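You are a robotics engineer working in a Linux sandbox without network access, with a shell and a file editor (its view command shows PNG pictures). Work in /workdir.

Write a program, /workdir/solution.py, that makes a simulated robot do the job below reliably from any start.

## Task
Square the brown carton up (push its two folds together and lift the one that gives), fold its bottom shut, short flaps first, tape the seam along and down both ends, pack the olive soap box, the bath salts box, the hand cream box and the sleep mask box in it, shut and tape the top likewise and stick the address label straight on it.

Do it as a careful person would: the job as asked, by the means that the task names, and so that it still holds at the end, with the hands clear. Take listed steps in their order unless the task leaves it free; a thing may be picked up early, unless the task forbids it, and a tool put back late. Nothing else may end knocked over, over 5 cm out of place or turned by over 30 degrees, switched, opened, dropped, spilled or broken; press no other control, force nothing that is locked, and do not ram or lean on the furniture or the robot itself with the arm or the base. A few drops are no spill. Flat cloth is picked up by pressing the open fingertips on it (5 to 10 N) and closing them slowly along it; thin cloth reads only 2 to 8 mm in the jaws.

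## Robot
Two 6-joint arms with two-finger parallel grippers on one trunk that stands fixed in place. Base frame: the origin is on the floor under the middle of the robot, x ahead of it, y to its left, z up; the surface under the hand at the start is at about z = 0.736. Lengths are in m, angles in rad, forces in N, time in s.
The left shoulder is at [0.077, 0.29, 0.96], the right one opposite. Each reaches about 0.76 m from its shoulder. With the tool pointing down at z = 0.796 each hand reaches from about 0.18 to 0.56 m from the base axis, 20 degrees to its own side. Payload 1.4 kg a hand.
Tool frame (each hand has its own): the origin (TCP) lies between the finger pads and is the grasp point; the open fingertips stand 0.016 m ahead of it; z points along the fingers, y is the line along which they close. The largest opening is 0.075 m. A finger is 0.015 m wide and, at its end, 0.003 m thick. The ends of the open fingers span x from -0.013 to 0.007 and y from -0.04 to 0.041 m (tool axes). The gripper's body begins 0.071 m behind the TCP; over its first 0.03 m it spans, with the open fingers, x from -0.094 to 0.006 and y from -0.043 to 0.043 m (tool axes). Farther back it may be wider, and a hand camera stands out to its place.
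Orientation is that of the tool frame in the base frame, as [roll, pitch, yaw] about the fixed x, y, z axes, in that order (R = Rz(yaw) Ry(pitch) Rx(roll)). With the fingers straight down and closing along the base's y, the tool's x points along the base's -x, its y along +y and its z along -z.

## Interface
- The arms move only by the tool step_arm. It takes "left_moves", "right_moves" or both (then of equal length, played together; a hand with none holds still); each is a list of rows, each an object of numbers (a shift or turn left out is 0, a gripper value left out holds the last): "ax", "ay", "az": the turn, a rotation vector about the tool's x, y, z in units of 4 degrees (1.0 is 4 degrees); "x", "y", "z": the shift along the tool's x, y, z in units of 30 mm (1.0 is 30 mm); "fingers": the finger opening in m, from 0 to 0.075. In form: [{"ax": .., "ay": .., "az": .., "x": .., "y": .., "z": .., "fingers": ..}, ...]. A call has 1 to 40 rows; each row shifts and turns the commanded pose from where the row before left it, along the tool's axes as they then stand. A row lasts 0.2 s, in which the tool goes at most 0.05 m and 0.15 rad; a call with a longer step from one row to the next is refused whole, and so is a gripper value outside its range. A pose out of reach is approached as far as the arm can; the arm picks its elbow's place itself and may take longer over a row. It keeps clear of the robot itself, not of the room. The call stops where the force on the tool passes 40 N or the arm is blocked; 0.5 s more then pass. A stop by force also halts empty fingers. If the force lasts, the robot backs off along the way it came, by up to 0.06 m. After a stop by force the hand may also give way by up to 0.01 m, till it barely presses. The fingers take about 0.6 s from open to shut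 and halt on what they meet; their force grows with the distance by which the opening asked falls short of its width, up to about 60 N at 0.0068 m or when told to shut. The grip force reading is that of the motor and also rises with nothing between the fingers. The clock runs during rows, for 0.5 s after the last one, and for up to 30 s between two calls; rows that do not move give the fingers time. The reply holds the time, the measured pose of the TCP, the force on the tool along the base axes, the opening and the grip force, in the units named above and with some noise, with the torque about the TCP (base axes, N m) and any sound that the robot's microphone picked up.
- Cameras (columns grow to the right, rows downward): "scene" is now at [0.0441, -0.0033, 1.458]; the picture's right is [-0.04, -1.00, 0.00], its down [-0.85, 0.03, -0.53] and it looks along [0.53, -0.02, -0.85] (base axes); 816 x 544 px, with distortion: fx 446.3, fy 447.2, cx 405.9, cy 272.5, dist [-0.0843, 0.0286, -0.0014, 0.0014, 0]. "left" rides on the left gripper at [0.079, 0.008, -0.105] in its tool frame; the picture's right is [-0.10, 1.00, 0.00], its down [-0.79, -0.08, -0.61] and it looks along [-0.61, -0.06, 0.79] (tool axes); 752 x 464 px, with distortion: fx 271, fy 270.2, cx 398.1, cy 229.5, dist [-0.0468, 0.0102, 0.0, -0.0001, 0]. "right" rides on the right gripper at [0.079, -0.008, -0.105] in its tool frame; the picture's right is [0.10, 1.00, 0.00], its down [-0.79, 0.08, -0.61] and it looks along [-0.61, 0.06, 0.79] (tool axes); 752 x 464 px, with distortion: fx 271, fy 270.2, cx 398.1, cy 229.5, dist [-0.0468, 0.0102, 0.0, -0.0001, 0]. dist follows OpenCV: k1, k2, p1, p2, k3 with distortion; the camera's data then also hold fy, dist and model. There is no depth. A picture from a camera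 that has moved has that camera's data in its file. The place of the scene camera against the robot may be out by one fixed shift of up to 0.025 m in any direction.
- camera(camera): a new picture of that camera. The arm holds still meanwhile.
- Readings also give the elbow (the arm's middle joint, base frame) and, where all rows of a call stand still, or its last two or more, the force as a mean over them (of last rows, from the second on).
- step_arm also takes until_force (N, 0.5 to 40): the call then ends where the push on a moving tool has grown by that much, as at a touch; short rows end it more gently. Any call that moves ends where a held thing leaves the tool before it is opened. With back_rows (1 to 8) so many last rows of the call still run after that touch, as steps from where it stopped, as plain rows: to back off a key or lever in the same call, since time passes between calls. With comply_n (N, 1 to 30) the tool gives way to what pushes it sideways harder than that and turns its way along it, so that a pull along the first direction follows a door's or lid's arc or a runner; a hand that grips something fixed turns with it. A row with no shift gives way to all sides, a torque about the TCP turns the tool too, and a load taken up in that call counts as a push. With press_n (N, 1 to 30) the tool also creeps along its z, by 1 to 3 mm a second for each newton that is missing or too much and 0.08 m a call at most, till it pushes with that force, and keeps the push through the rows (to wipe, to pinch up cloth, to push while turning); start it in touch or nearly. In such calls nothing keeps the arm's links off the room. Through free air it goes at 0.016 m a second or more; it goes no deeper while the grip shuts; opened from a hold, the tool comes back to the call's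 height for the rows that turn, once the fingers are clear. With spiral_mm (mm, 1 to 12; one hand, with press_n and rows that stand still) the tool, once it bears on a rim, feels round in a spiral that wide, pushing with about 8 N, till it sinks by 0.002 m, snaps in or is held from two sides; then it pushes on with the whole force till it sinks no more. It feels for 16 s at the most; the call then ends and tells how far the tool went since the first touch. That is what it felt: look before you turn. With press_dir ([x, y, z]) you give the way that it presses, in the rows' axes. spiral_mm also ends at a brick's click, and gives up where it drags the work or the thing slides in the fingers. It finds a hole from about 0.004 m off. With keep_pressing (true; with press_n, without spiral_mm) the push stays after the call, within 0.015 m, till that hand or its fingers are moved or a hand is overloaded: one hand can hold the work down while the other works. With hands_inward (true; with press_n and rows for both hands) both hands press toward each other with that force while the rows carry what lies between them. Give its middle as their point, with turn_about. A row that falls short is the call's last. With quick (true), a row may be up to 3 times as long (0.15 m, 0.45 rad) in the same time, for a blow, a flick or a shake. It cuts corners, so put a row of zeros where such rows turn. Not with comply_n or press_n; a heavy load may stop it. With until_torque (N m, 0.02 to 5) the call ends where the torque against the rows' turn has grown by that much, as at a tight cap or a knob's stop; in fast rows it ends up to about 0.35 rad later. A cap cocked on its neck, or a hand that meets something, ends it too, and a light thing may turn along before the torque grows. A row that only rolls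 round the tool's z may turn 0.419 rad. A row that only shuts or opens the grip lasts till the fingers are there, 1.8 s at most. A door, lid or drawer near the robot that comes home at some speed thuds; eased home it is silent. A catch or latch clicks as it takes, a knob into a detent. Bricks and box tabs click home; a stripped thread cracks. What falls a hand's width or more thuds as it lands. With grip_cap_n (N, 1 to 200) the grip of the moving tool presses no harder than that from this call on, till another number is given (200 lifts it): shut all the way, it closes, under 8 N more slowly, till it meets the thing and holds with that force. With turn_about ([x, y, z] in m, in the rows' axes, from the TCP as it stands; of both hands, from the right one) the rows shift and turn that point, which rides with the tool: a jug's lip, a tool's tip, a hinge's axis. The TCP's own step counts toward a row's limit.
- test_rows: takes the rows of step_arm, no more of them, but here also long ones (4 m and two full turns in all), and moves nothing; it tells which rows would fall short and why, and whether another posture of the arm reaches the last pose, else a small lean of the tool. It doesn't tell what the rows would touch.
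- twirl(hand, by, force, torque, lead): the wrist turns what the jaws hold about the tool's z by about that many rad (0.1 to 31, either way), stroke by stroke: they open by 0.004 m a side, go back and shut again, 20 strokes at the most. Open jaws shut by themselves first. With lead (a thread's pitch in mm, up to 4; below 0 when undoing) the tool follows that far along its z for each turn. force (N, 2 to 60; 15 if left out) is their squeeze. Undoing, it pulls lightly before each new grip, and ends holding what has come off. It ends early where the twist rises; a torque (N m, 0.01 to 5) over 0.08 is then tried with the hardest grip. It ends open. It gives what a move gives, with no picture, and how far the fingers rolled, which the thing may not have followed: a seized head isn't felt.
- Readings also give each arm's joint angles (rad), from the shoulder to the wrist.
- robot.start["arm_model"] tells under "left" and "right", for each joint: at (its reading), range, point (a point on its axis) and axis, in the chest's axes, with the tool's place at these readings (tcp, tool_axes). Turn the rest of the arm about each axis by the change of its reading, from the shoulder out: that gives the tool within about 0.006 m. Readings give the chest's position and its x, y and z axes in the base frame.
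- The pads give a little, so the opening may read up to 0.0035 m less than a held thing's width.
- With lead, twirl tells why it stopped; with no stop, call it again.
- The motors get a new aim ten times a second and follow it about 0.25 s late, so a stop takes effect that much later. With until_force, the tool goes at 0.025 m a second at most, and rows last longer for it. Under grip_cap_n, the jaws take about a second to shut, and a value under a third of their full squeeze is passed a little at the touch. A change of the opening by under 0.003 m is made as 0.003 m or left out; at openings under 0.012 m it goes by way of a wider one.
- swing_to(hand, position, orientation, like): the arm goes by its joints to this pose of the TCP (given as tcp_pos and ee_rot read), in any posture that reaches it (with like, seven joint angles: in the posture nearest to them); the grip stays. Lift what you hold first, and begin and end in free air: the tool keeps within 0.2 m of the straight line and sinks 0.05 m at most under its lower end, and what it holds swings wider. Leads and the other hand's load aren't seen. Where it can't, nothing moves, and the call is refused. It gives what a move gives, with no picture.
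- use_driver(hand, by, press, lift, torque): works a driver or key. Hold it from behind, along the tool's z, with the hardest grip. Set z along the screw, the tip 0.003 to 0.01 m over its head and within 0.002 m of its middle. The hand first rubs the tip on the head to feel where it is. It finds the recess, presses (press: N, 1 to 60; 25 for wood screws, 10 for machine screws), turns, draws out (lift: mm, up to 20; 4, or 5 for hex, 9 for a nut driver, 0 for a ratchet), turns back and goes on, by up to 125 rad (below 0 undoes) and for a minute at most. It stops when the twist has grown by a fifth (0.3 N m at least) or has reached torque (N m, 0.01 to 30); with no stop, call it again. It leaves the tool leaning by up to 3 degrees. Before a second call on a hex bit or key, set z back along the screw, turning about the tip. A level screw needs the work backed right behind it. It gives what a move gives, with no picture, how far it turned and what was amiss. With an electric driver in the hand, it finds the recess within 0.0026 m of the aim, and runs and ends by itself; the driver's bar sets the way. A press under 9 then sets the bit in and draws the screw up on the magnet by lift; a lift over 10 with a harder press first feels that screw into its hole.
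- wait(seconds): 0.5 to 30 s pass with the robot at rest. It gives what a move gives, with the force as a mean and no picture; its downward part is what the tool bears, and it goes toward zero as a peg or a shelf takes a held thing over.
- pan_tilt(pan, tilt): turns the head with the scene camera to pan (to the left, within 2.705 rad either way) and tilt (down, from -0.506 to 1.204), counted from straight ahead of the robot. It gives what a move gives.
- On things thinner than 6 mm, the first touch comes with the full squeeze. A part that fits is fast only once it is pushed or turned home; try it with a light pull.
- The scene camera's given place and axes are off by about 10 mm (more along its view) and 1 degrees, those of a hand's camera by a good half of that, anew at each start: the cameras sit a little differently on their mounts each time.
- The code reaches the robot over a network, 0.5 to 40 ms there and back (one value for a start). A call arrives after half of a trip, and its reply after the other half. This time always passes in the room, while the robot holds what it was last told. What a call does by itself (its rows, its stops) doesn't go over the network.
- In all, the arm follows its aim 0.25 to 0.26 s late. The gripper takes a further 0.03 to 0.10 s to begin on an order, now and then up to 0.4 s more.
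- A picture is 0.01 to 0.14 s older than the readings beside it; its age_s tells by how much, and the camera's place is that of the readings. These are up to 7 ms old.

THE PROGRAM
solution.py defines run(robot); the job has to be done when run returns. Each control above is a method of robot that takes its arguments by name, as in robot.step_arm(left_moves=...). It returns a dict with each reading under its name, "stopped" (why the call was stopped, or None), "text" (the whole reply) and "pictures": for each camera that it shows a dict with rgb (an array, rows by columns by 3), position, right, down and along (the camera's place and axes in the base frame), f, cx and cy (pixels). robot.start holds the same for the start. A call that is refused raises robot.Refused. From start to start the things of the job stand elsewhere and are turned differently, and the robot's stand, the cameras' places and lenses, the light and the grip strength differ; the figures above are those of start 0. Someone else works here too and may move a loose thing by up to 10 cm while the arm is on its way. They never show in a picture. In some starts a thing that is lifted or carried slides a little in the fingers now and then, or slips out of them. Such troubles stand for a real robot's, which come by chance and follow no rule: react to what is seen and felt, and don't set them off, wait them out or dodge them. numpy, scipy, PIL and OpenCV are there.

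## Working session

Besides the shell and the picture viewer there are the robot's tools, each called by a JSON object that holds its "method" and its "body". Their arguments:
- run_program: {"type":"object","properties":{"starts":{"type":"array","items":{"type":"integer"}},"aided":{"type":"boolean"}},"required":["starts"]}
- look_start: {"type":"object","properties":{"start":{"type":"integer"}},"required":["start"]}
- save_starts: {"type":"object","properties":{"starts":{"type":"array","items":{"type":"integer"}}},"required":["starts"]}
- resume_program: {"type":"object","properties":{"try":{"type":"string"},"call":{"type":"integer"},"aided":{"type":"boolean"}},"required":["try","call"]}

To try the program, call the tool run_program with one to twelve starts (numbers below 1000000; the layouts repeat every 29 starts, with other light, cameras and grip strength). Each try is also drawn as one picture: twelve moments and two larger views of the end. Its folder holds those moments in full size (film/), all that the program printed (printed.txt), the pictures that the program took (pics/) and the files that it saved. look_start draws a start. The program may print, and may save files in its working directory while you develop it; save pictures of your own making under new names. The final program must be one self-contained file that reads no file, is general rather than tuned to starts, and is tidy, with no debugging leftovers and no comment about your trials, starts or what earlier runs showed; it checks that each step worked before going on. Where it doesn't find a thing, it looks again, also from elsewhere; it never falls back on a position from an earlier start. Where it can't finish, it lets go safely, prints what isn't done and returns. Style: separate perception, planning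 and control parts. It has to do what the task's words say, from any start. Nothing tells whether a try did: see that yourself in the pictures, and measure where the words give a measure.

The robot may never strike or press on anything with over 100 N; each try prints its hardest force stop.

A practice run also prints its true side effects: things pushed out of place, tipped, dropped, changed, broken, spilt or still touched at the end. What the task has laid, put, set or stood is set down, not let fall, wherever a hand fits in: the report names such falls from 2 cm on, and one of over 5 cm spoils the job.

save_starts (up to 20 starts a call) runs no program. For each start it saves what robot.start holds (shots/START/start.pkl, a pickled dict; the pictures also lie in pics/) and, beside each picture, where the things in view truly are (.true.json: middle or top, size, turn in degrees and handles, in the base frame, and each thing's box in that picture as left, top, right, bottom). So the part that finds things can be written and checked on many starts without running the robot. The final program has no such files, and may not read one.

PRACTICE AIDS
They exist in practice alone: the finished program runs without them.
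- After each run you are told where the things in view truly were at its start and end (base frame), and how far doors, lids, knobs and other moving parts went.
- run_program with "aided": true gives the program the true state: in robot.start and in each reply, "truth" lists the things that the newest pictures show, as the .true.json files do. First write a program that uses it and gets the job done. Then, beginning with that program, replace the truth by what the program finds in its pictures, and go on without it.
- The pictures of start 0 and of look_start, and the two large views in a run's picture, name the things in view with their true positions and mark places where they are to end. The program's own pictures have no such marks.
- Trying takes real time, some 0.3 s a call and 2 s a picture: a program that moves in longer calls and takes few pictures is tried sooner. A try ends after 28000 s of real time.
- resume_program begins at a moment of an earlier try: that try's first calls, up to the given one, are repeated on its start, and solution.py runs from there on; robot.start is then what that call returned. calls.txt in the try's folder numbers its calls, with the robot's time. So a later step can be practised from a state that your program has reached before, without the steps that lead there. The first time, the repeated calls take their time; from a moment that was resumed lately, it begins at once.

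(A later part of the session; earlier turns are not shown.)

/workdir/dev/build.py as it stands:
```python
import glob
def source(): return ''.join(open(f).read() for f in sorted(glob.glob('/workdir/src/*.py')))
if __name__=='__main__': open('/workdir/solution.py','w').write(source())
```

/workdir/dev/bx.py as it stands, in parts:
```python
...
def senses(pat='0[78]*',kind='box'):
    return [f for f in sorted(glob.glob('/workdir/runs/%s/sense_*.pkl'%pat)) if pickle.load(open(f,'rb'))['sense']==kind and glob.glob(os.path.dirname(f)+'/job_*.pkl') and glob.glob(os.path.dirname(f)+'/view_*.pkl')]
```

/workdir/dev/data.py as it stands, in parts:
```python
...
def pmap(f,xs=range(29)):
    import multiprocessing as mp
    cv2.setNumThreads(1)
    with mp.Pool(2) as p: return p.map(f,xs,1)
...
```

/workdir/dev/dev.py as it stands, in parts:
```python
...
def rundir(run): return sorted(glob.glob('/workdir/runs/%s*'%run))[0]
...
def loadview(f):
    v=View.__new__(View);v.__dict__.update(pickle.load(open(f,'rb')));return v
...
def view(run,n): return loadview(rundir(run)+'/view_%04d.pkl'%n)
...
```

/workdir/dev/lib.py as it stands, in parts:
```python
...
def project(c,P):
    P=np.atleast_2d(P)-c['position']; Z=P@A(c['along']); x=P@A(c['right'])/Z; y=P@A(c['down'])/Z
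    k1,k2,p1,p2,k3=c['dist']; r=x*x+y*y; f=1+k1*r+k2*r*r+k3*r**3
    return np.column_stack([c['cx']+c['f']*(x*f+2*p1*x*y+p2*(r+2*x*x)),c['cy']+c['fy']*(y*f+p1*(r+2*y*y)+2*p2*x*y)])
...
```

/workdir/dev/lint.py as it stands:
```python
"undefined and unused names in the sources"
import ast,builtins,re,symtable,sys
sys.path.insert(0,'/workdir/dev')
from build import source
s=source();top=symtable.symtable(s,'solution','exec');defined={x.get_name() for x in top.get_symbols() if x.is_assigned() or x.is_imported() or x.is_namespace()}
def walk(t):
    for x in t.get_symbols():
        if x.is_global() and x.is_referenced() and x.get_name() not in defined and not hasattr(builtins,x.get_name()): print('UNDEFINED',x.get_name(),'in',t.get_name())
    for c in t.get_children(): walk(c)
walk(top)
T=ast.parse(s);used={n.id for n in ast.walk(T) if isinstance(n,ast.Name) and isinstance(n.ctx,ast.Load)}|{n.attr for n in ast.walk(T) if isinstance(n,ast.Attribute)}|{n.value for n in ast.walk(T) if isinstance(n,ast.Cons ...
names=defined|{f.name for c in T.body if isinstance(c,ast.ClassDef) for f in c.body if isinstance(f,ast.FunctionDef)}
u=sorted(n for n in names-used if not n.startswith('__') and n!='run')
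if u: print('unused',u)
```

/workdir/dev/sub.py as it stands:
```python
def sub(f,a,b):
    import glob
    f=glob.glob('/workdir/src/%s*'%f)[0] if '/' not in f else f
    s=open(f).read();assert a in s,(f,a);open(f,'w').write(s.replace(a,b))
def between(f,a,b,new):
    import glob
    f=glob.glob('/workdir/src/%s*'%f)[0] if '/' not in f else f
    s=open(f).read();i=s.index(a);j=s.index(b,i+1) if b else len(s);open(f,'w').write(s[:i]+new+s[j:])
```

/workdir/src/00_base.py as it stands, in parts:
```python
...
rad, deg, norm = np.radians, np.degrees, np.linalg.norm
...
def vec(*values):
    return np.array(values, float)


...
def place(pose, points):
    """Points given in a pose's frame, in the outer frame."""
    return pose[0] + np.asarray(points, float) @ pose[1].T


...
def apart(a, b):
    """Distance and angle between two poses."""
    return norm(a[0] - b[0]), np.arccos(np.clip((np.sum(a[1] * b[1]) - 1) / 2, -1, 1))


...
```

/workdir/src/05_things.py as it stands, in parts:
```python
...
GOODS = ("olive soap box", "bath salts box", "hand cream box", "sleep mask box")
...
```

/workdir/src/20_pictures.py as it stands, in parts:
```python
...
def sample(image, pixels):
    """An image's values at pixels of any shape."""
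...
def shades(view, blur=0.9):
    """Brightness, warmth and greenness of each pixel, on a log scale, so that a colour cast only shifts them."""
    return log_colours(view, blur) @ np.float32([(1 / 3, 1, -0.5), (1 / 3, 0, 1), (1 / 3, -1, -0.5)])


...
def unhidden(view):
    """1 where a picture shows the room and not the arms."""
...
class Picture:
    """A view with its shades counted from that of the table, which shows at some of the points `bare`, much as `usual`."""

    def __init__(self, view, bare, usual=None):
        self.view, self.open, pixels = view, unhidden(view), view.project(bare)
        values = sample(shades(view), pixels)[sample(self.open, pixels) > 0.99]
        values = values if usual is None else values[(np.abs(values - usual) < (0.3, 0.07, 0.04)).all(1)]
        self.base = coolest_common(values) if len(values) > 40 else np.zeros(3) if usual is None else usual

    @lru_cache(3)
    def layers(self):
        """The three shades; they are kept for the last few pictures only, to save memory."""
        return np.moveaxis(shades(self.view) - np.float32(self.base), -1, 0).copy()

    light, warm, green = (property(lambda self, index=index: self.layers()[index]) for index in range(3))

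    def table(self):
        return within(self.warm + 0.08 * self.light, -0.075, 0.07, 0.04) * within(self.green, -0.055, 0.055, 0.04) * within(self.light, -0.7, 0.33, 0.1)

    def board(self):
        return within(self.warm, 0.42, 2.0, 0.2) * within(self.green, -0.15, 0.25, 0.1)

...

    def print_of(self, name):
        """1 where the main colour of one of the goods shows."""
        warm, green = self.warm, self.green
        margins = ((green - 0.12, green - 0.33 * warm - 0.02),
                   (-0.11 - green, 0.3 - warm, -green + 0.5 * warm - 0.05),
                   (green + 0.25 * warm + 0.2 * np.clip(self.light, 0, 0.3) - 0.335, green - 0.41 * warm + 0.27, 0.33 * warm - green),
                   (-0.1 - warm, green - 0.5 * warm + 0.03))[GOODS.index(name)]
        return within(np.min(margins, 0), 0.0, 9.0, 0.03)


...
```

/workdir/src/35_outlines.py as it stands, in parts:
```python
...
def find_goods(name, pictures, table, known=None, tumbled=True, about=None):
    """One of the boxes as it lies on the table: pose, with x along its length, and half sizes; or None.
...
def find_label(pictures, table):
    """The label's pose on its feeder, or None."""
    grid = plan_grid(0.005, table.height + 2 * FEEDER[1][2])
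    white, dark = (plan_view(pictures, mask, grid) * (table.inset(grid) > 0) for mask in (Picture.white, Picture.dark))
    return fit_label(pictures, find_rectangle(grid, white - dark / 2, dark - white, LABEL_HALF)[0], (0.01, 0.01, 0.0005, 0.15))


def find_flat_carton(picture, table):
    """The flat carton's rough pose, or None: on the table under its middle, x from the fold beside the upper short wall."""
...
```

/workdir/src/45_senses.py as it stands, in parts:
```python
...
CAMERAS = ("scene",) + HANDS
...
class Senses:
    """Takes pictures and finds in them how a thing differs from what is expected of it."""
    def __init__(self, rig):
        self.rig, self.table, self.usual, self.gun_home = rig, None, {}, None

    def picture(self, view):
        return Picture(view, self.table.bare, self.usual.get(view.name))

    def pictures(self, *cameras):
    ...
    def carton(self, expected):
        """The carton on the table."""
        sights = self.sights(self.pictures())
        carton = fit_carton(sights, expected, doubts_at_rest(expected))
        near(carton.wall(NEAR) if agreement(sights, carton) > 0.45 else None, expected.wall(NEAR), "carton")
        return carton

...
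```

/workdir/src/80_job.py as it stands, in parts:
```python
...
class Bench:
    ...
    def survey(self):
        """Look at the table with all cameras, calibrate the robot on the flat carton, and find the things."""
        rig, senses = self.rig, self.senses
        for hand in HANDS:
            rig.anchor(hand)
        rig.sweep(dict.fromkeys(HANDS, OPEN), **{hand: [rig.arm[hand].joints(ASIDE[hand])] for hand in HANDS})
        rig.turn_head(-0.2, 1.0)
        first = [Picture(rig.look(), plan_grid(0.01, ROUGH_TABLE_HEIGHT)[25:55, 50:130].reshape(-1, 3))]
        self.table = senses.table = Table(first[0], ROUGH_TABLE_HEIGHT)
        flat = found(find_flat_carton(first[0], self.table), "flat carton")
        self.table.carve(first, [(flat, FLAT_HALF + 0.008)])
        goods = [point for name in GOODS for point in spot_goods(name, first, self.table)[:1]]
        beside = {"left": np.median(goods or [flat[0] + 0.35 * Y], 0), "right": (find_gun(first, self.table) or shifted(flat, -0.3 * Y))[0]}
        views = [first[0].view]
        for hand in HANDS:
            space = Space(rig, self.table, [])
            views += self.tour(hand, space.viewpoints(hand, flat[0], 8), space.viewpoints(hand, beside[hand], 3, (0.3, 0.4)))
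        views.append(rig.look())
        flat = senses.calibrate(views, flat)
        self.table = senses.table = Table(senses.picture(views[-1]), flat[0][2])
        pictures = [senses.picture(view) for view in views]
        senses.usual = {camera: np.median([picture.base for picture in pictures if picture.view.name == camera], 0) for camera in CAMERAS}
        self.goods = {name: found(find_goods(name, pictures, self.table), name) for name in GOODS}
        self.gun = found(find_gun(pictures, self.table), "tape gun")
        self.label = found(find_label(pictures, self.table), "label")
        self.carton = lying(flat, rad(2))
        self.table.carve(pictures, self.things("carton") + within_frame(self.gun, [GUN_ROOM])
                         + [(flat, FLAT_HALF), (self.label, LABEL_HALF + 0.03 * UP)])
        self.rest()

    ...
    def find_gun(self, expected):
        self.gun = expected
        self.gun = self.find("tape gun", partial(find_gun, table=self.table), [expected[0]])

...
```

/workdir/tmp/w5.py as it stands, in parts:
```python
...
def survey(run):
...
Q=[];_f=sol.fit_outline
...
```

View /workdir/tmp/m0.png

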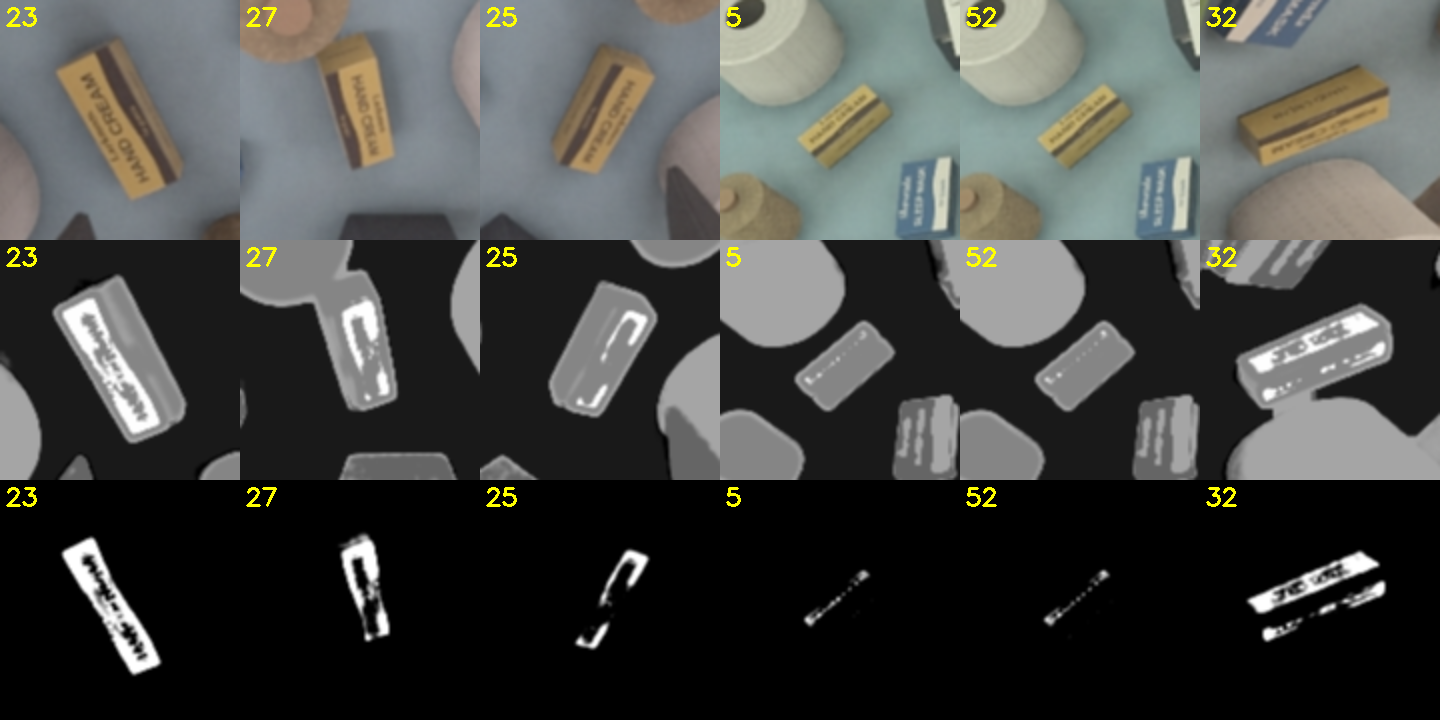

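```bash
cd /workdir; ls runs/*/view_0005.pkl | wc -l; ls shots 2>/dev/null | wc -l; ls shots/*/start.pkl 2>/dev/null | wc -l; cat > tmp/w6.py <<'E'
import sys;sys.path.insert(0,'/workdir/tmp')
from w5 import *
def one(run):
    J,V,P,T=survey(run);o=run
    from data import gauge
    flat=find_flat_carton(P[-1],J.table)
    G=place(flat,[(x,y,.011) for x in np.linspace(-.16,.16,20) for y in np.linspace(-.1,.1,14)])
    t=T[GOODS[2]];p=vec(*t['centre']);H=p+[(x,y,.012) for x in np.linspace(-.04,.04,25) for y in np.linspace(-.04,.04,25)]
    for cam in CAMERAS:
        A=[];B=[]
        for pic in P:
            if pic.view.name!=cam: continue
            L=np.dstack([pic.light,pic.warm,pic.green,pic.open])
            a=sample(L,pic.view.project(G));a=a[a[:,3]>.99]
            if len(a)>60: A.append(np.median(a[:,:3],0))
            b=sample(L,pic.view.project(H));b=b[(b[:,3]>.99)&(b[:,1]>.6)]
            if len(b)>60: B.append([*np.median(b[:,:3],0),np.median(b[:,2]+.25*b[:,1]+.2*np.clip(b[:,0],0,.3))])
        a=np.median(A,0);o+='\n   %-5s board %s i%.3f'%(cam,np.round(a,2),a[2]+.25*a[1])+(' cream %s'%np.round(np.median(B,0),3) if B else '')
    print(o,flush=True)
pmap(one,['132_start%d'%s for s in (332,361,390,419,448,477)]+['133_start%d'%s for s in (316,321,325,328,330)])
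E
timeout 280 python3 tmp/w6.py 2>&1 | tail -50
```

```text
88
129
29
132_start361
   scene board [0.22 0.63 0.06] i0.221 cream [0.138 0.831 0.184 0.421]
   left  board [0.21 0.61 0.09] i0.240 cream [0.145 0.794 0.21  0.448]
   right board [0.15 0.67 0.11] i0.276 cream [0.091 0.774 0.201 0.407]
132_start332
   scene board [0.01 0.61 0.05] i0.203 cream [-0.086  0.872  0.226  0.455]
   left  board [0.   0.54 0.03] i0.168 cream [-0.015  0.81   0.202  0.418]
   right board [-0.04  0.64  0.04] i0.202 cream [-0.117  0.899  0.214  0.441]
132_start390
   scene board [0.13 0.76 0.07] i0.254 cream [0.069 0.889 0.173 0.424]
   left  board [0.15 0.7  0.04] i0.211 cream [0.137 0.895 0.159 0.42 ]
   right board [0.12 0.64 0.03] i0.192 cream [0.051 0.735 0.115 0.319]
132_start419
   scene board [0.01 0.65 0.06] i0.227 cream [-0.065  0.781  0.191  0.403]
   left  board [0.03 0.65 0.04] i0.202 cream [-0.107  0.794  0.178  0.388]
   right board [-0.04  0.64  0.01] i0.165 cream [-0.07   0.738  0.123  0.32 ]
132_start448
   scene board [-0.01  0.7   0.03] i0.200 cream [-0.054  0.855  0.184  0.415]
   left  board [ 0.02  0.56 -0.01] i0.127 cream [0.061 0.768 0.133 0.333]
   right board [-0.04  0.61 -0.02] i0.128 cream [-0.099  0.728  0.115  0.301]
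132_start477
   scene board [-0.05  0.64 -0.02] i0.145 cream [-0.133  0.777  0.079  0.28 ]
   left  board [-0.07  0.62 -0.01] i0.144 cream [-0.04   0.796  0.088  0.294]
   right board [-0.12  0.64  0.02] i0.181 cream [-0.2    0.75   0.103  0.291]
133_start316
   scene board [0.04 0.68 0.06] i0.234 cream [0.104 0.977 0.229 0.5  ]
   left  board [-0.01  0.68  0.11] i0.278 cream [0.072 0.94  0.272 0.529]
   right board [-0.03  0.81  0.13] i0.338 cream [-0.212  1.014  0.293  0.551]
133_start321
   scene board [0.18 0.57 0.04] i0.188 cream [0.114 0.775 0.172 0.39 ]
   left  board [0.15 0.56 0.06] i0.198 cream [0.063 0.834 0.202 0.436]
   right board [0.09 0.65 0.07] i0.232 cream [0.103 0.832 0.193 0.443]
133_start325
   scene board [-0.01  0.76  0.08] i0.268 cream [-0.048  1.014  0.306  0.574]
   left  board [-0.05  0.71  0.05] i0.229 cream [-0.054  0.997  0.283  0.539]
   right board [-0.09  0.63  0.05] i0.204 cream [-0.048  0.774  0.203  0.409]
133_start328
   scene board [0.1  0.62 0.01] i0.163 cream [0.192 0.878 0.181 0.437]
   left  board [0.04 0.63 0.02] i0.181 cream [0.185 0.921 0.21  0.474]
   right board [0.03 0.65 0.02] i0.185 cream [0.192 0.956 0.212 0.485]
133_start330
   scene board [-0.13  0.73  0.09] i0.271 cream [-0.137  0.828  0.205  0.418]
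   left  board [-0.18  0.63  0.08] i0.236 cream [-0.167  0.72   0.189  0.37 ]
   right board [-0.2   0.75  0.09] i0.281 cream [-0.183  0.898  0.247  0.472]
```

```bash
cd /workdir; cat > tmp/e.py <<'E'
import sys;sys.path.insert(0,'/workdir/dev')
from sub import *
sub('20','''much as `usual`."""

    def __init__(self, view, bare, usual=None):
        self.view, self.open, pixels = view, unhidden(view), view.project(bare)
        values = sample(shades(view), pixels)[sample(self.open, pixels) > 0.99]
''','''much as `usual`.

    In pale light, print counts as yellow if it is clearly more so than the carton's board."""

    def __init__(self, view, bare, usual=None, board_yellow=np.inf):
        self.view, self.open, self.least_yellow = view, unhidden(view), min(board_yellow + 0.11, 0.335)
        values = self.shown(shades(view), bare)
''')
sub('20','''    @lru_cache(3)
    def layers(self):''','''    def shown(self, image, points):
        """An image's values at those of some points that are in sight."""
        pixels = self.view.project(points)
        return sample(image, pixels)[sample(self.open, pixels) > 0.99]

    @lru_cache(3)
    def layers(self):''')
sub('20','''    def print_of(self, name):''','''    def yellow(self):
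        return self.green + 0.25 * self.warm + 0.2 * np.clip(self.light, 0, 0.3)

    def print_of(self, name):''')
sub('20','(green + 0.25 * warm + 0.2 * np.clip(self.light, 0, 0.3) - 0.335,','(self.yellow() - self.least_yellow,')
sub('45','''        self.rig, self.table, self.usual, self.gun_home = rig, None, {}, None

    def picture(self, view):
        return Picture(view, self.table.bare, self.usual.get(view.name))
''','''        self.rig, self.table, self.gun_home = rig, None, None
        self.usual, self.board_yellow = dict.fromkeys(CAMERAS), dict.fromkeys(CAMERAS, np.inf)

    def picture(self, view):
        return Picture(view, self.table.bare, self.usual[view.name], self.board_yellow[view.name])

    def learn_colours(self, views, flat):
        """Note how each camera shows the table and the flat carton."""
        points = place(flat, list(itertools.product(np.linspace(-0.16, 0.16, 20), np.linspace(-0.1, 0.1, 14), [0.011])))
        for camera in CAMERAS:
            pictures = [self.picture(view) for view in views if view.name == camera]
            self.usual[camera] = np.median([picture.base for picture in pictures], 0)
            self.board_yellow[camera] = np.median(np.concatenate([picture.shown(picture.yellow(), points) for picture in pictures]))
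''')
sub('80','''        pictures = [senses.picture(view) for view in views]
        senses.usual = {camera: np.median([picture.base for picture in pictures if picture.view.name == camera], 0) for camera in CAMERAS}
''','''        senses.learn_colours(views, flat)
        pictures = [senses.picture(view) for view in views]
''')
E
python3 tmp/e.py; python3 dev/build.py; python3 dev/lint.py; ls runs/*/view_0005.pkl | cut -d/ -f2 | cut -d_ -f1 | uniq -c | tr '\n' ' '; echo; ls runs/*/job_1.pkl | cut -d/ -f2 | cut -d_ -f1 | uniq -c | tr '\n' ' '; cat > tmp/w7.py <<'E'
import sys;sys.path.insert(0,'/workdir/tmp')
from w5 import *
Senses.board_yellow=dict.fromkeys(CAMERAS,np.inf)
def one(run):
    J,V,P,T=survey(run);o=run;n=GOODS[2];tp=vec(*T[n]['centre'])[:2]
    flat=find_flat_carton(P[-1],J.table);d=rundir(run)
    def show(): return ' '.join(('T' if norm(tp-p)<.02 else 'f')+'%.2f'%q for p,q in Q)
    E=[loadview(f) for f in sorted(glob.glob(d+'/view_*.pkl'))[-3:]]
    for new in (0,1):
        J.senses.board_yellow=dict.fromkeys(CAMERAS,np.inf)
        if new: J.senses.usual=dict.fromkeys(CAMERAS);J.senses.learn_colours(V,flat)
        P=[J.senses.picture(v) for v in V];Q.clear();b=sol.find_goods(n,P,J.table);o+=' | '+show()+(' e%.1f'%(1000*norm(b[0][0][:2]-tp)) if b else '')
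        Q.clear();sol.find_goods(n,[J.senses.picture(v) for v in E],J.table,b,False);o+=' / '+show()
    if J.gun: o+=' gun %.1f label %.1f'%(1000*apart(find_gun(P,J.table),J.gun)[0],1000*apart(find_label(P,J.table),J.label)[0])
    print(o,flush=True)
pmap(one,['132_start%d'%s for s in (332,361,390,419,448,477)]+['133_start%d'%s for s in (477,316,321,325,328,330)])
E
echo; timeout 280 python3 tmp/w7.py 2>&1 | tail -30
```

```text
     12 059      12 060      11 061      10 083       6 084      12 096      12 098       6 132       7 133 
      4 062       6 132       6 133 
132_start332 | T0.66 e2.9 / T0.65 | T0.71 e2.4 / T0.67 gun 0.0 label 0.7
132_start361 | T0.63 e2.5 / T0.54 f0.13 | T0.63 e2.5 / T0.54 f0.13 gun 0.0 label 0.6
132_start419 | T0.51 e2.3 / T0.35 | T0.56 e2.5 / T0.35 gun 0.0 label 0.4
132_start390 | T0.59 e3.0 / T0.45 | T0.59 e3.0 / T0.47 gun 1.2 label 0.2
132_start448 | T0.44 e2.4 / T0.42 | T0.67 e2.6 / T0.58 gun 0.0 label 1.6
132_start477 | T0.25 T0.24 e1.2 / T0.10 | T0.51 e1.9 / T0.39 gun 2.0 label 0.0
133_start477 | T0.21 / T0.10 | T0.51 e2.0 / T0.39
133_start316 | T0.69 e2.0 / T0.68 f0.20 f0.32 | T0.69 e2.0 / T0.68 f0.20 f0.32 gun 0.0 label 0.2
133_start321 | T0.63 e1.4 / T0.46 | T0.62 e1.5 / T0.46 gun 0.1 label 0.7
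133_start325 | T0.73 e3.6 / T0.57 f0.27 | T0.73 e4.1 / T0.60 f0.26 gun 0.5 label 1.2
133_start328 | T0.68 e2.3 / f0.54 | T0.72 e2.0 / f0.60 gun 0.0 label 0.9
133_start330 | T0.53 e3.9 / T0.44 | T0.53 e3.9 / T0.44 gun 0.0 label 0.0
```

```bash
cd /workdir; python3 dev/build.py; python3 dev/lint.py; grep -c "learn_colours" solution.py; grep -c "def way_up" solution.py; python3 -c "import solution; print('imports ok')"; cp solution.py keep/solution_134.py; mkdir -p keep/src_134; cp src/*.py keep/src_134/; sync; pgrep -af python | head
```

```text
2
1
imports ok
```

{"method": "run_program", "body": {"starts": [334,335,336,337,338,339,340,341,342,343,344,506]}}

```text
start 334: the program ran to its end; ended at 1621 s after 886 calls; force stops 0; side effects: none; picture: runs/134_start334/film.png
truly, at the start (base frame, m): brown carton middle [0.513, -0.222, 0.75], turned -98.0 degrees; olive soap box middle [0.433, 0.023, 0.763], turned 86.0 degrees; brown carton inside top [0.468, -0.216, 0.832], turned -98.0 degrees; bath salts box middle [0.5, 0.029, 0.767], turned 91.0 degrees; hand cream box middle [0.571, -0.023, 0.763], turned -62.0 degrees; sleep mask box middle [0.455, 0.141, 0.761], turned -6.0 degrees; address label middle [0.7, 0.039, 0.824], turned -73.0 degrees; brown carton left bottom flap middle [0.43, -0.181, 0.757], turned to 0.0 degrees (shut 90.0, open 0.0); brown carton front bottom flap middle [0.422, -0.21, 0.75], turned to 0.0 degrees (shut 90.0, open 0.0); brown carton back bottom flap middle [0.401, -0.369, 0.76], turned to 0.0 degrees (shut 90.0, open 0.0); brown carton left wall middle [0.517, -0.192, 0.757], turned to 2.0 degrees (shut 90.0, open 0.0); twine spool middle [0.573, 0.284, 0.79], turned -94.0 degrees; brown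 carton back wall middle [0.491, -0.381, 0.76], turned to 178.0 degrees (shut 90.0, open 0.0); brown carton left top flap middle [0.603, -0.204, 0.757], turned to 0.0 degrees (shut 90.0, open 0.0); brown carton front top flap middle [0.603, -0.234, 0.75], turned to 0.0 degrees (shut 90.0, open 0.0); brown carton back top flap middle [0.582, -0.393, 0.76], turned to 0.0 degrees (shut 90.0, open 0.0)
truly, at the end (base frame, m): brown carton middle [0.549, -0.186, 0.801], turned -72.0 degrees; address label middle [0.444, -0.227, 0.853], turned -161.0 degrees; brown carton right top flap middle [0.493, -0.28, 0.848], turned to 90.0 degrees (shut 90.0, open 0.0); red tape gun middle [0.537, -0.574, 0.777], turned 0.0 degrees; brown carton right wall middle [0.507, -0.319, 0.801], turned to 89.1 degrees (shut 90.0, open 0.0); brown carton back top flap middle [0.433, -0.227, 0.851], turned to 90.2 degrees (shut 90.0, open 0.0); brown carton back wall middle [0.394, -0.24, 0.801], turned to 90.9 degrees (shut 90.0, open 0.0); brown carton front top flap middle [0.51, -0.198, 0.851], turned to 90.2 degrees (shut 90.0, open 0.0); note pad middle [0.495, -0.783, 0.755], turned -102.0 degrees; brown carton left top flap middle [0.449, -0.145, 0.848], turned to 90.0 degrees (shut 90.0, open 0.0)
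truly, parts that move: brown carton left bottom flap turns from 90 (shut) to 0 (open) degrees: 0 at the start, -40.2 to 126.9 on the way, 89.7 at the end; brown carton front bottom flap turns from 90 (shut) to 0 (open) degrees: 0 at the start, -2.5 to 90.3 on the way, 89.9 at the end; brown carton back bottom flap turns from 90 (shut) to 0 (open) degrees: 0 at the start, -1.5 to 90.3 on the way, 90 at the end; brown carton left wall turns from 90 (shut) to 0 (open) degrees: 2 at the start, 2 to 134.6 on the way, 89.1 at the end; brown carton back wall turns from 90 (shut) to 0 (open) degrees: 178 at the start, 45.4 to 178 on the way, 90.9 at the end; brown carton left top flap turns from 90 (shut) to 0 (open) degrees: 0 at the start, -0.6 to 130.3 on the way, 90 at the end; brown carton front top flap turns from 90 (shut) to 0 (open) degrees: 0 at the start, -2 to 90.3 on the way, 90.2 at the end; brown carton back top flap turns from 90 (shut) to 0 (open) degrees: 0 at the start, -2.2 to 90.3 on the way, 90.2 at the end
Trouble with squaring the carton up: the hand cream box is not where it was.
All done.

start 335: the program ran to its end; ended at 1304 s after 713 calls; force stops 0; side effects: none; picture: runs/134_start335/film.png
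truly, at the start (base frame, m): brown carton middle [0.498, -0.152, 0.741], turned -82.0 degrees; olive soap box middle [0.46, 0.084, 0.754], turned 12.0 degrees; brown carton inside top [0.454, -0.158, 0.823], turned -82.0 degrees; bath salts box middle [0.472, 0.259, 0.759], turned 14.0 degrees; hand cream box middle [0.591, 0.092, 0.754], turned 114.0 degrees; sleep mask box middle [0.623, 0.228, 0.752], turned 84.0 degrees; address label middle [0.694, 0.014, 0.814], turned -87.0 degrees; brown carton left bottom flap middle [0.407, -0.134, 0.748], turned to 0.0 degrees (shut 90.0, open 0.0); brown carton front bottom flap middle [0.407, -0.164, 0.741], turned to 0.0 degrees (shut 90.0, open 0.0); brown carton left wall middle [0.494, -0.122, 0.748], turned to 2.0 degrees (shut 90.0, open 0.0); brown carton back bottom flap middle [0.429, -0.323, 0.75], turned to 0.0 degrees (shut 90.0, open 0.0); brown carton back wall middle [0.519, -0.311, 0.75], turned to 178.0 degrees (shut 90.0, open 0.0); twine spool middle [0.581, 0.322, 0.784], turned -97.0 degrees; brown carton left top flap middle [0.581, -0.111, 0.748], turned to 0.0 degrees (shut 90.0, open 0.0); brown carton front top flap middle [0.588, -0.14, 0.741], turned to 0.0 degrees (shut 90.0, open 0.0); brown carton back top flap middle [0.61, -0.298, 0.75], turned to 0.0 degrees (shut 90.0, open 0.0)
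truly, at the end (base frame, m): brown carton middle [0.549, -0.135, 0.792], turned -57.0 degrees; address label middle [0.459, -0.199, 0.844], turned -145.0 degrees; red tape gun middle [0.556, -0.548, 0.768], turned -10.0 degrees; brown carton back top flap middle [0.447, -0.203, 0.842], turned to 90.2 degrees (shut 90.0, open 0.0); brown carton right top flap middle [0.519, -0.24, 0.838], turned to 90.0 degrees (shut 90.0, open 0.0); brown carton back wall middle [0.413, -0.225, 0.792], turned to 90.9 degrees (shut 90.0, open 0.0); note pad middle [0.442, -0.739, 0.745], turned -105.0 degrees; brown carton right wall middle [0.542, -0.274, 0.792], turned to 89.1 degrees (shut 90.0, open 0.0); brown carton front top flap middle [0.515, -0.157, 0.842], turned to 90.2 degrees (shut 90.0, open 0.0)
truly, parts that move: brown carton left bottom flap turns from 90 (shut) to 0 (open) degrees: 0 at the start, -39.6 to 132.7 on the way, 89.7 at the end; brown carton front bottom flap turns from 90 (shut) to 0 (open) degrees: 0 at the start, -3.4 to 90.3 on the way, 89.9 at the end; brown carton left wall turns from 90 (shut) to 0 (open) degrees: 2 at the start, 2 to 134.3 on the way, 89.1 at the end; brown carton back bottom flap turns from 90 (shut) to 0 (open) degrees: 0 at the start, -1.4 to 90.3 on the way, 89.9 at the end; brown carton back wall turns from 90 (shut) to 0 (open) degrees: 178 at the start, 45.7 to 178 on the way, 90.9 at the end; brown carton left top flap turns from 90 (shut) to 0 (open) degrees: 0 at the start, -3 to 132.9 on the way, 90 at the end; brown carton front top flap turns from 90 (shut) to 0 (open) degrees: 0 at the start, -0.4 to 90.3 on the way, 90.2 at the end; brown carton back top flap turns from 90 (shut) to 0 (open) degrees: 0 at the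 start, -2.8 to 90.3 on the way, 90.2 at the end
All done.

start 336: the program ran to its end; ended at 1404 s after 751 calls; force stops 0; side effects: none; picture: runs/134_start336/film.png
truly, at the start (base frame, m): brown carton middle [0.454, -0.267, 0.741], turned -73.0 degrees; olive soap box middle [0.283, -0.107, 0.754], turned -57.0 degrees; brown carton inside top [0.411, -0.28, 0.822], turned -73.0 degrees; bath salts box middle [0.316, 0.075, 0.759], turned 162.0 degrees; hand cream box middle [0.431, -0.017, 0.754], turned -13.0 degrees; sleep mask box middle [0.479, 0.111, 0.752], turned -64.0 degrees; address label middle [0.566, -0.054, 0.814], turned -105.0 degrees; brown carton left bottom flap middle [0.361, -0.263, 0.747], turned to 0.0 degrees (shut 90.0, open 0.0); brown carton front bottom flap middle [0.366, -0.293, 0.741], turned to 0.0 degrees (shut 90.0, open 0.0); twine spool middle [0.44, 0.216, 0.784], turned -97.0 degrees; brown carton left wall middle [0.445, -0.238, 0.747], turned to 2.0 degrees (shut 90.0, open 0.0); brown carton back bottom flap middle [0.412, -0.446, 0.75], turned to 0.0 degrees (shut 90.0, open 0.0); brown carton left top flap middle [0.529, -0.213, 0.747], turned to 0.0 degrees (shut 90.0, open 0.0); brown carton front top flap middle [0.541, -0.241, 0.741], turned to 0.0 degrees (shut 90.0, open 0.0); brown carton back wall middle [0.5, -0.42, 0.75], turned to 178.0 degrees (shut 90.0, open 0.0); brown carton back top flap middle [0.587, -0.394, 0.75], turned to 0.0 degrees (shut 90.0, open 0.0)
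truly, at the end (base frame, m): brown carton middle [0.402, -0.186, 0.904], turned -174.0 degrees; olive soap box middle [0.286, -0.002, 0.754], turned -114.0 degrees; brown carton inside top [0.407, -0.23, 0.822], turned -174.0 degrees; bath salts box middle [0.317, 0.076, 0.759], turned 159.0 degrees; hand cream box middle [0.434, -0.007, 0.754], turned -23.0 degrees; sleep mask box middle [0.479, 0.111, 0.752], turned -64.0 degrees; address label middle [0.566, -0.054, 0.814], turned -105.0 degrees; red tape gun middle [0.443, -0.617, 0.768], turned 3.0 degrees; brown carton front bottom flap middle [0.407, -0.236, 0.864], turned to 90.2 degrees (shut 90.0, open 0.0); brown carton right bottom flap middle [0.334, -0.24, 0.822], turned to 89.9 degrees (shut 90.0, open 0.0); brown carton back bottom flap middle [0.404, -0.237, 0.781], turned to 90.2 degrees (shut 90.0, open 0.0); brown carton left bottom flap middle [0.476, -0.226, 0.823], turned to 89.9 degrees (shut 90.0, open 0.0); brown carton right wall middle [0.289, -0.197, 0.822], turned to 88.7 degrees (shut 90.0, open 0.0); twine spool middle [0.44, 0.216, 0.784], turned -97.0 degrees; brown carton front top flap middle [0.393, -0.095, 0.903], turned to 1.6 degrees (shut 90.0, open 0.0); brown carton left wall middle [0.512, -0.175, 0.822], turned to 88.7 degrees (shut 90.0, open 0.0)
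truly, parts that move: brown carton left bottom flap turns from 90 (shut) to 0 (open) degrees: 0 at the start, -43.9 to 131 on the way, 89.9 at the end; brown carton front bottom flap turns from 90 (shut) to 0 (open) degrees: 0 at the start, -3.1 to 90.3 on the way, 90.2 at the end; brown carton left wall turns from 90 (shut) to 0 (open) degrees: 2 at the start, 2 to 132.7 on the way, 88.7 at the end; brown carton back bottom flap turns from 90 (shut) to 0 (open) degrees: 0 at the start, -1.2 to 90.3 on the way, 90.2 at the end; brown carton left top flap turns from 90 (shut) to 0 (open) degrees: 0 at the start, -1.3 to 3.9 on the way, 2.2 at the end; brown carton front top flap turns from 90 (shut) to 0 (open) degrees: 0 at the start, -0.1 to 1.8 on the way, 1.6 at the end; brown carton back wall turns from 90 (shut) to 0 (open) degrees: 178 at the start, 47.3 to 178 on the way, 91.3 at the end; brown carton back top flap turns from 90 (shut) to 0 (open) degrees: 0 at the start, 0 to 4.4 on the way, 1 at the end
Trouble with turning the carton over: the carton is not to be seen.
Trouble with turning the carton over: the carton is not to be seen.
Trouble with turning the carton over: the carton is not to be seen.
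Trouble with turning the carton over: the carton is not to be seen.
Trouble with packing the olive soap box: the carton is not to be seen.
Trouble with packing the olive soap box: the right hand has missed its grip.
Trouble with packing the olive soap box: there is no room for it.
Trouble with packing the olive soap box: there is no room for it.
Trouble with packing the olive soap box: there is no room for it.
Trouble with packing the olive soap box: there is no room for it.
Trouble with packing the olive soap box: there is no room for it.
Trouble with packing the olive soap box: there is no room for it.
Not done: packing the olive soap box, packing the bath salts box, packing the hand cream box, packing the sleep mask box, shutting and taping the top, sticking the label on.

start 337: the program ran to its end; ended at 1450 s after 792 calls; force stops 0; side effects: none; picture: runs/134_start337/film.png
truly, at the start (base frame, m): olive soap box middle [0.419, 0.041, 0.763], turned -90.0 degrees; brown carton inside top [0.478, -0.157, 0.831], turned -93.0 degrees; bath salts box middle [0.406, 0.131, 0.769], turned 37.0 degrees; hand cream box middle [0.534, 0.005, 0.763], turned 176.0 degrees; sleep mask box middle [0.633, 0.166, 0.761], turned 4.0 degrees; address label middle [0.649, 0.043, 0.822], turned -93.0 degrees; brown carton front bottom flap middle [0.431, -0.155, 0.749], turned to 0.0 degrees (shut 90.0, open 0.0); brown carton left bottom flap middle [0.437, -0.125, 0.756], turned to 0.0 degrees (shut 90.0, open 0.0); brown carton back bottom flap middle [0.422, -0.314, 0.758], turned to 0.0 degrees (shut 90.0, open 0.0); brown carton left wall middle [0.524, -0.13, 0.756], turned to 2.0 degrees (shut 90.0, open 0.0); brown carton back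 wall middle [0.514, -0.319, 0.758], turned to 178.0 degrees (shut 90.0, open 0.0); brown carton left top flap middle [0.612, -0.135, 0.756], turned to 0.0 degrees (shut 90.0, open 0.0); brown carton front top flap middle [0.614, -0.165, 0.749], turned to 0.0 degrees (shut 90.0, open 0.0); twine spool middle [0.529, 0.301, 0.793], turned -93.0 degrees; brown carton back top flap middle [0.605, -0.325, 0.758], turned to 0.0 degrees (shut 90.0, open 0.0); label feeder middle [0.675, 0.042, 0.785], turned -93.0 degrees
truly, at the end (base frame, m): brown carton middle [0.515, -0.137, 0.8], turned -60.0 degrees; address label middle [0.42, -0.196, 0.852], turned -148.0 degrees; red tape gun middle [0.524, -0.545, 0.776], turned 3.0 degrees; brown carton right top flap middle [0.48, -0.241, 0.846], turned to 90.0 degrees (shut 90.0, open 0.0); brown carton back top flap middle [0.41, -0.201, 0.85], turned to 90.2 degrees (shut 90.0, open 0.0); brown carton right wall middle [0.501, -0.276, 0.8], turned to 89.1 degrees (shut 90.0, open 0.0); brown carton back wall middle [0.375, -0.222, 0.8], turned to 90.9 degrees (shut 90.0, open 0.0); note pad middle [0.458, -0.767, 0.753], turned -101.0 degrees; brown carton front top flap middle [0.48, -0.158, 0.85], turned to 90.2 degrees (shut 90.0, open 0.0); brown carton left top flap middle [0.409, -0.118, 0.846], turned to 90.0 degrees (shut 90.0, open 0.0)
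truly, parts that move: brown carton front bottom flap turns from 90 (shut) to 0 (open) degrees: 0 at the start, -2.9 to 90.3 on the way, 89.9 at the end; brown carton left bottom flap turns from 90 (shut) to 0 (open) degrees: 0 at the start, -39.2 to 134.2 on the way, 89.7 at the end; brown carton back bottom flap turns from 90 (shut) to 0 (open) degrees: 0 at the start, -1.4 to 90.3 on the way, 90 at the end; brown carton left wall turns from 90 (shut) to 0 (open) degrees: 2 at the start, 2 to 133.1 on the way, 89.1 at the end; brown carton back wall turns from 90 (shut) to 0 (open) degrees: 178 at the start, 46.9 to 178 on the way, 90.9 at the end; brown carton left top flap turns from 90 (shut) to 0 (open) degrees: 0 at the start, -0.9 to 118.9 on the way, 90 at the end; brown carton front top flap turns from 90 (shut) to 0 (open) degrees: 0 at the start, -1.5 to 90.3 on the way, 90.2 at the end; brown carton back top flap turns from 90 (shut) to 0 (open) degrees: 0 at the start, -2.2 to 90.3 on the way, 90.2 at the end
Trouble with squaring the carton up: the hand cream box is not where it was.
All done.

start 338: the program ran to its end; ended at 1229 s after 676 calls; force stops 0; side effects: none; picture: runs/134_start338/film.png
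truly, at the start (base frame, m): brown carton middle [0.496, -0.153, 0.743], turned -82.0 degrees; olive soap box middle [0.31, -0.01, 0.755], turned -136.0 degrees; brown carton inside top [0.452, -0.159, 0.825], turned -82.0 degrees; bath salts box middle [0.325, 0.211, 0.76], turned -165.0 degrees; hand cream box middle [0.438, 0.073, 0.755], turned 118.0 degrees; sleep mask box middle [0.469, 0.191, 0.754], turned 78.0 degrees; address label middle [0.565, 0.083, 0.817], turned -95.0 degrees; brown carton left bottom flap middle [0.406, -0.135, 0.75], turned to 0.0 degrees (shut 90.0, open 0.0); brown carton front bottom flap middle [0.406, -0.166, 0.743], turned to 0.0 degrees (shut 90.0, open 0.0); brown carton left wall middle [0.492, -0.123, 0.75], turned to 2.0 degrees (shut 90.0, open 0.0); brown carton back bottom flap middle [0.429, -0.324, 0.753], turned to 0.0 degrees (shut 90.0, open 0.0); twine spool middle [0.414, 0.305, 0.782], turned -90.0 degrees; brown carton back wall middle [0.519, -0.311, 0.753], turned to 178.0 degrees (shut 90.0, open 0.0); brown carton left top flap middle [0.579, -0.11, 0.75], turned to 0.0 degrees (shut 90.0, open 0.0); brown carton front top flap middle [0.587, -0.139, 0.743], turned to 0.0 degrees (shut 90.0, open 0.0); brown carton back top flap middle [0.61, -0.298, 0.753], turned to 0.0 degrees (shut 90.0, open 0.0)
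truly, at the end (base frame, m): brown carton middle [0.494, -0.119, 0.794], turned -58.0 degrees; address label middle [0.398, -0.179, 0.846], turned -145.0 degrees; red tape gun middle [0.46, -0.535, 0.77], turned -1.0 degrees; brown carton right top flap middle [0.463, -0.224, 0.841], turned to 90.0 degrees (shut 90.0, open 0.0); brown carton right wall middle [0.485, -0.258, 0.794], turned to 89.4 degrees (shut 90.0, open 0.0); brown carton back top flap middle [0.391, -0.186, 0.844], turned to 90.2 degrees (shut 90.0, open 0.0); note pad middle [0.407, -0.765, 0.747], turned -98.0 degrees; brown carton back wall middle [0.357, -0.208, 0.794], turned to 90.6 degrees (shut 90.0, open 0.0); brown carton front top flap middle [0.46, -0.141, 0.844], turned to 90.2 degrees (shut 90.0, open 0.0)
truly, parts that move: brown carton left bottom flap turns from 90 (shut) to 0 (open) degrees: 0 at the start, -38.9 to 131.6 on the way, 89.7 at the end; brown carton front bottom flap turns from 90 (shut) to 0 (open) degrees: 0 at the start, -3.7 to 90.3 on the way, 90 at the end; brown carton left wall turns from 90 (shut) to 0 (open) degrees: 2 at the start, 2 to 133.9 on the way, 89.4 at the end; brown carton back bottom flap turns from 90 (shut) to 0 (open) degrees: 0 at the start, -1.4 to 90.3 on the way, 90 at the end; brown carton back wall turns from 90 (shut) to 0 (open) degrees: 178 at the start, 46.1 to 178 on the way, 90.6 at the end; brown carton left top flap turns from 90 (shut) to 0 (open) degrees: 0 at the start, -1.5 to 130.5 on the way, 90 at the end; brown carton front top flap turns from 90 (shut) to 0 (open) degrees: 0 at the start, -0.3 to 90.3 on the way, 90.2 at the end; brown carton back top flap turns from 90 (shut) to 0 (open) degrees: 0 at the start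, -3.1 to 90.3 on the way, 90.2 at the end
All done.

start 339: the program ran to its end; ended at 1391 s after 778 calls; force stops 0; side effects: none; picture: runs/134_start339/film.png
truly, at the start (base frame, m): brown carton middle [0.466, -0.139, 0.736], turned -92.0 degrees; olive soap box middle [0.479, 0.021, 0.749], turned 20.0 degrees; brown carton inside top [0.421, -0.137, 0.818], turned -92.0 degrees; bath salts box middle [0.316, 0.157, 0.754], turned -100.0 degrees; hand cream box middle [0.355, 0.241, 0.749], turned -4.0 degrees; sleep mask box middle [0.496, 0.175, 0.747], turned -123.0 degrees; address label middle [0.588, 0.067, 0.809], turned -92.0 degrees; brown carton left bottom flap middle [0.379, -0.106, 0.743], turned to 0.0 degrees (shut 90.0, open 0.0); brown carton front bottom flap middle [0.374, -0.136, 0.736], turned to 0.0 degrees (shut 90.0, open 0.0); twine spool middle [0.461, 0.322, 0.781], turned -92.0 degrees; brown carton left wall middle [0.467, -0.109, 0.743], turned to 2.0 degrees (shut 90.0, open 0.0); brown carton back bottom flap middle [0.369, -0.295, 0.745], turned to 0.0 degrees (shut 90.0, open 0.0); brown carton back wall middle [0.46, -0.298, 0.745], turned to 178.0 degrees (shut 90.0, open 0.0); brown carton left top flap middle [0.554, -0.111, 0.743], turned to 0.0 degrees (shut 90.0, open 0.0); brown carton front top flap middle [0.557, -0.142, 0.736], turned to 0.0 degrees (shut 90.0, open 0.0); label feeder middle [0.614, 0.067, 0.772], turned -92.0 degrees
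truly, at the end (base frame, m): brown carton middle [0.495, -0.138, 0.787], turned -61.0 degrees; address label middle [0.398, -0.194, 0.839], turned -149.0 degrees; red tape gun middle [0.479, -0.528, 0.763], turned 2.0 degrees; brown carton right top flap middle [0.458, -0.242, 0.833], turned to 90.0 degrees (shut 90.0, open 0.0); brown carton right wall middle [0.478, -0.277, 0.787], turned to 89.2 degrees (shut 90.0, open 0.0); brown carton back top flap middle [0.388, -0.2, 0.837], turned to 90.2 degrees (shut 90.0, open 0.0); note pad middle [0.415, -0.747, 0.74], turned -100.0 degrees; brown carton back wall middle [0.353, -0.22, 0.787], turned to 90.8 degrees (shut 90.0, open 0.0); brown carton front top flap middle [0.459, -0.158, 0.837], turned to 90.2 degrees (shut 90.0, open 0.0)
truly, parts that move: brown carton left bottom flap turns from 90 (shut) to 0 (open) degrees: 0 at the start, -38.7 to 131.6 on the way, 89.7 at the end; brown carton front bottom flap turns from 90 (shut) to 0 (open) degrees: 0 at the start, -3.5 to 90.3 on the way, 90 at the end; brown carton left wall turns from 90 (shut) to 0 (open) degrees: 2 at the start, 2 to 133.9 on the way, 89.2 at the end; brown carton back bottom flap turns from 90 (shut) to 0 (open) degrees: 0 at the start, -1.7 to 90.3 on the way, 90 at the end; brown carton back wall turns from 90 (shut) to 0 (open) degrees: 178 at the start, 46.1 to 178 on the way, 90.8 at the end; brown carton left top flap turns from 90 (shut) to 0 (open) degrees: 0 at the start, -0.6 to 134.9 on the way, 90 at the end; brown carton front top flap turns from 90 (shut) to 0 (open) degrees: 0 at the start, -1.8 to 90.3 on the way, 90.2 at the end; brown carton back top flap turns from 90 (shut) to 0 (open) degrees: 0 at the start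, -3.4 to 90.3 on the way, 90.2 at the end
Trouble with packing the hand cream box: an arm was stopped: stopped in row 4 (left hand): the held thing left the tool; the commanded pose is now the measured one.
All done.

start 340: the program ran to its end; ended at 1341 s after 714 calls; force stops 0; side effects: none; picture: runs/134_start340/film.png
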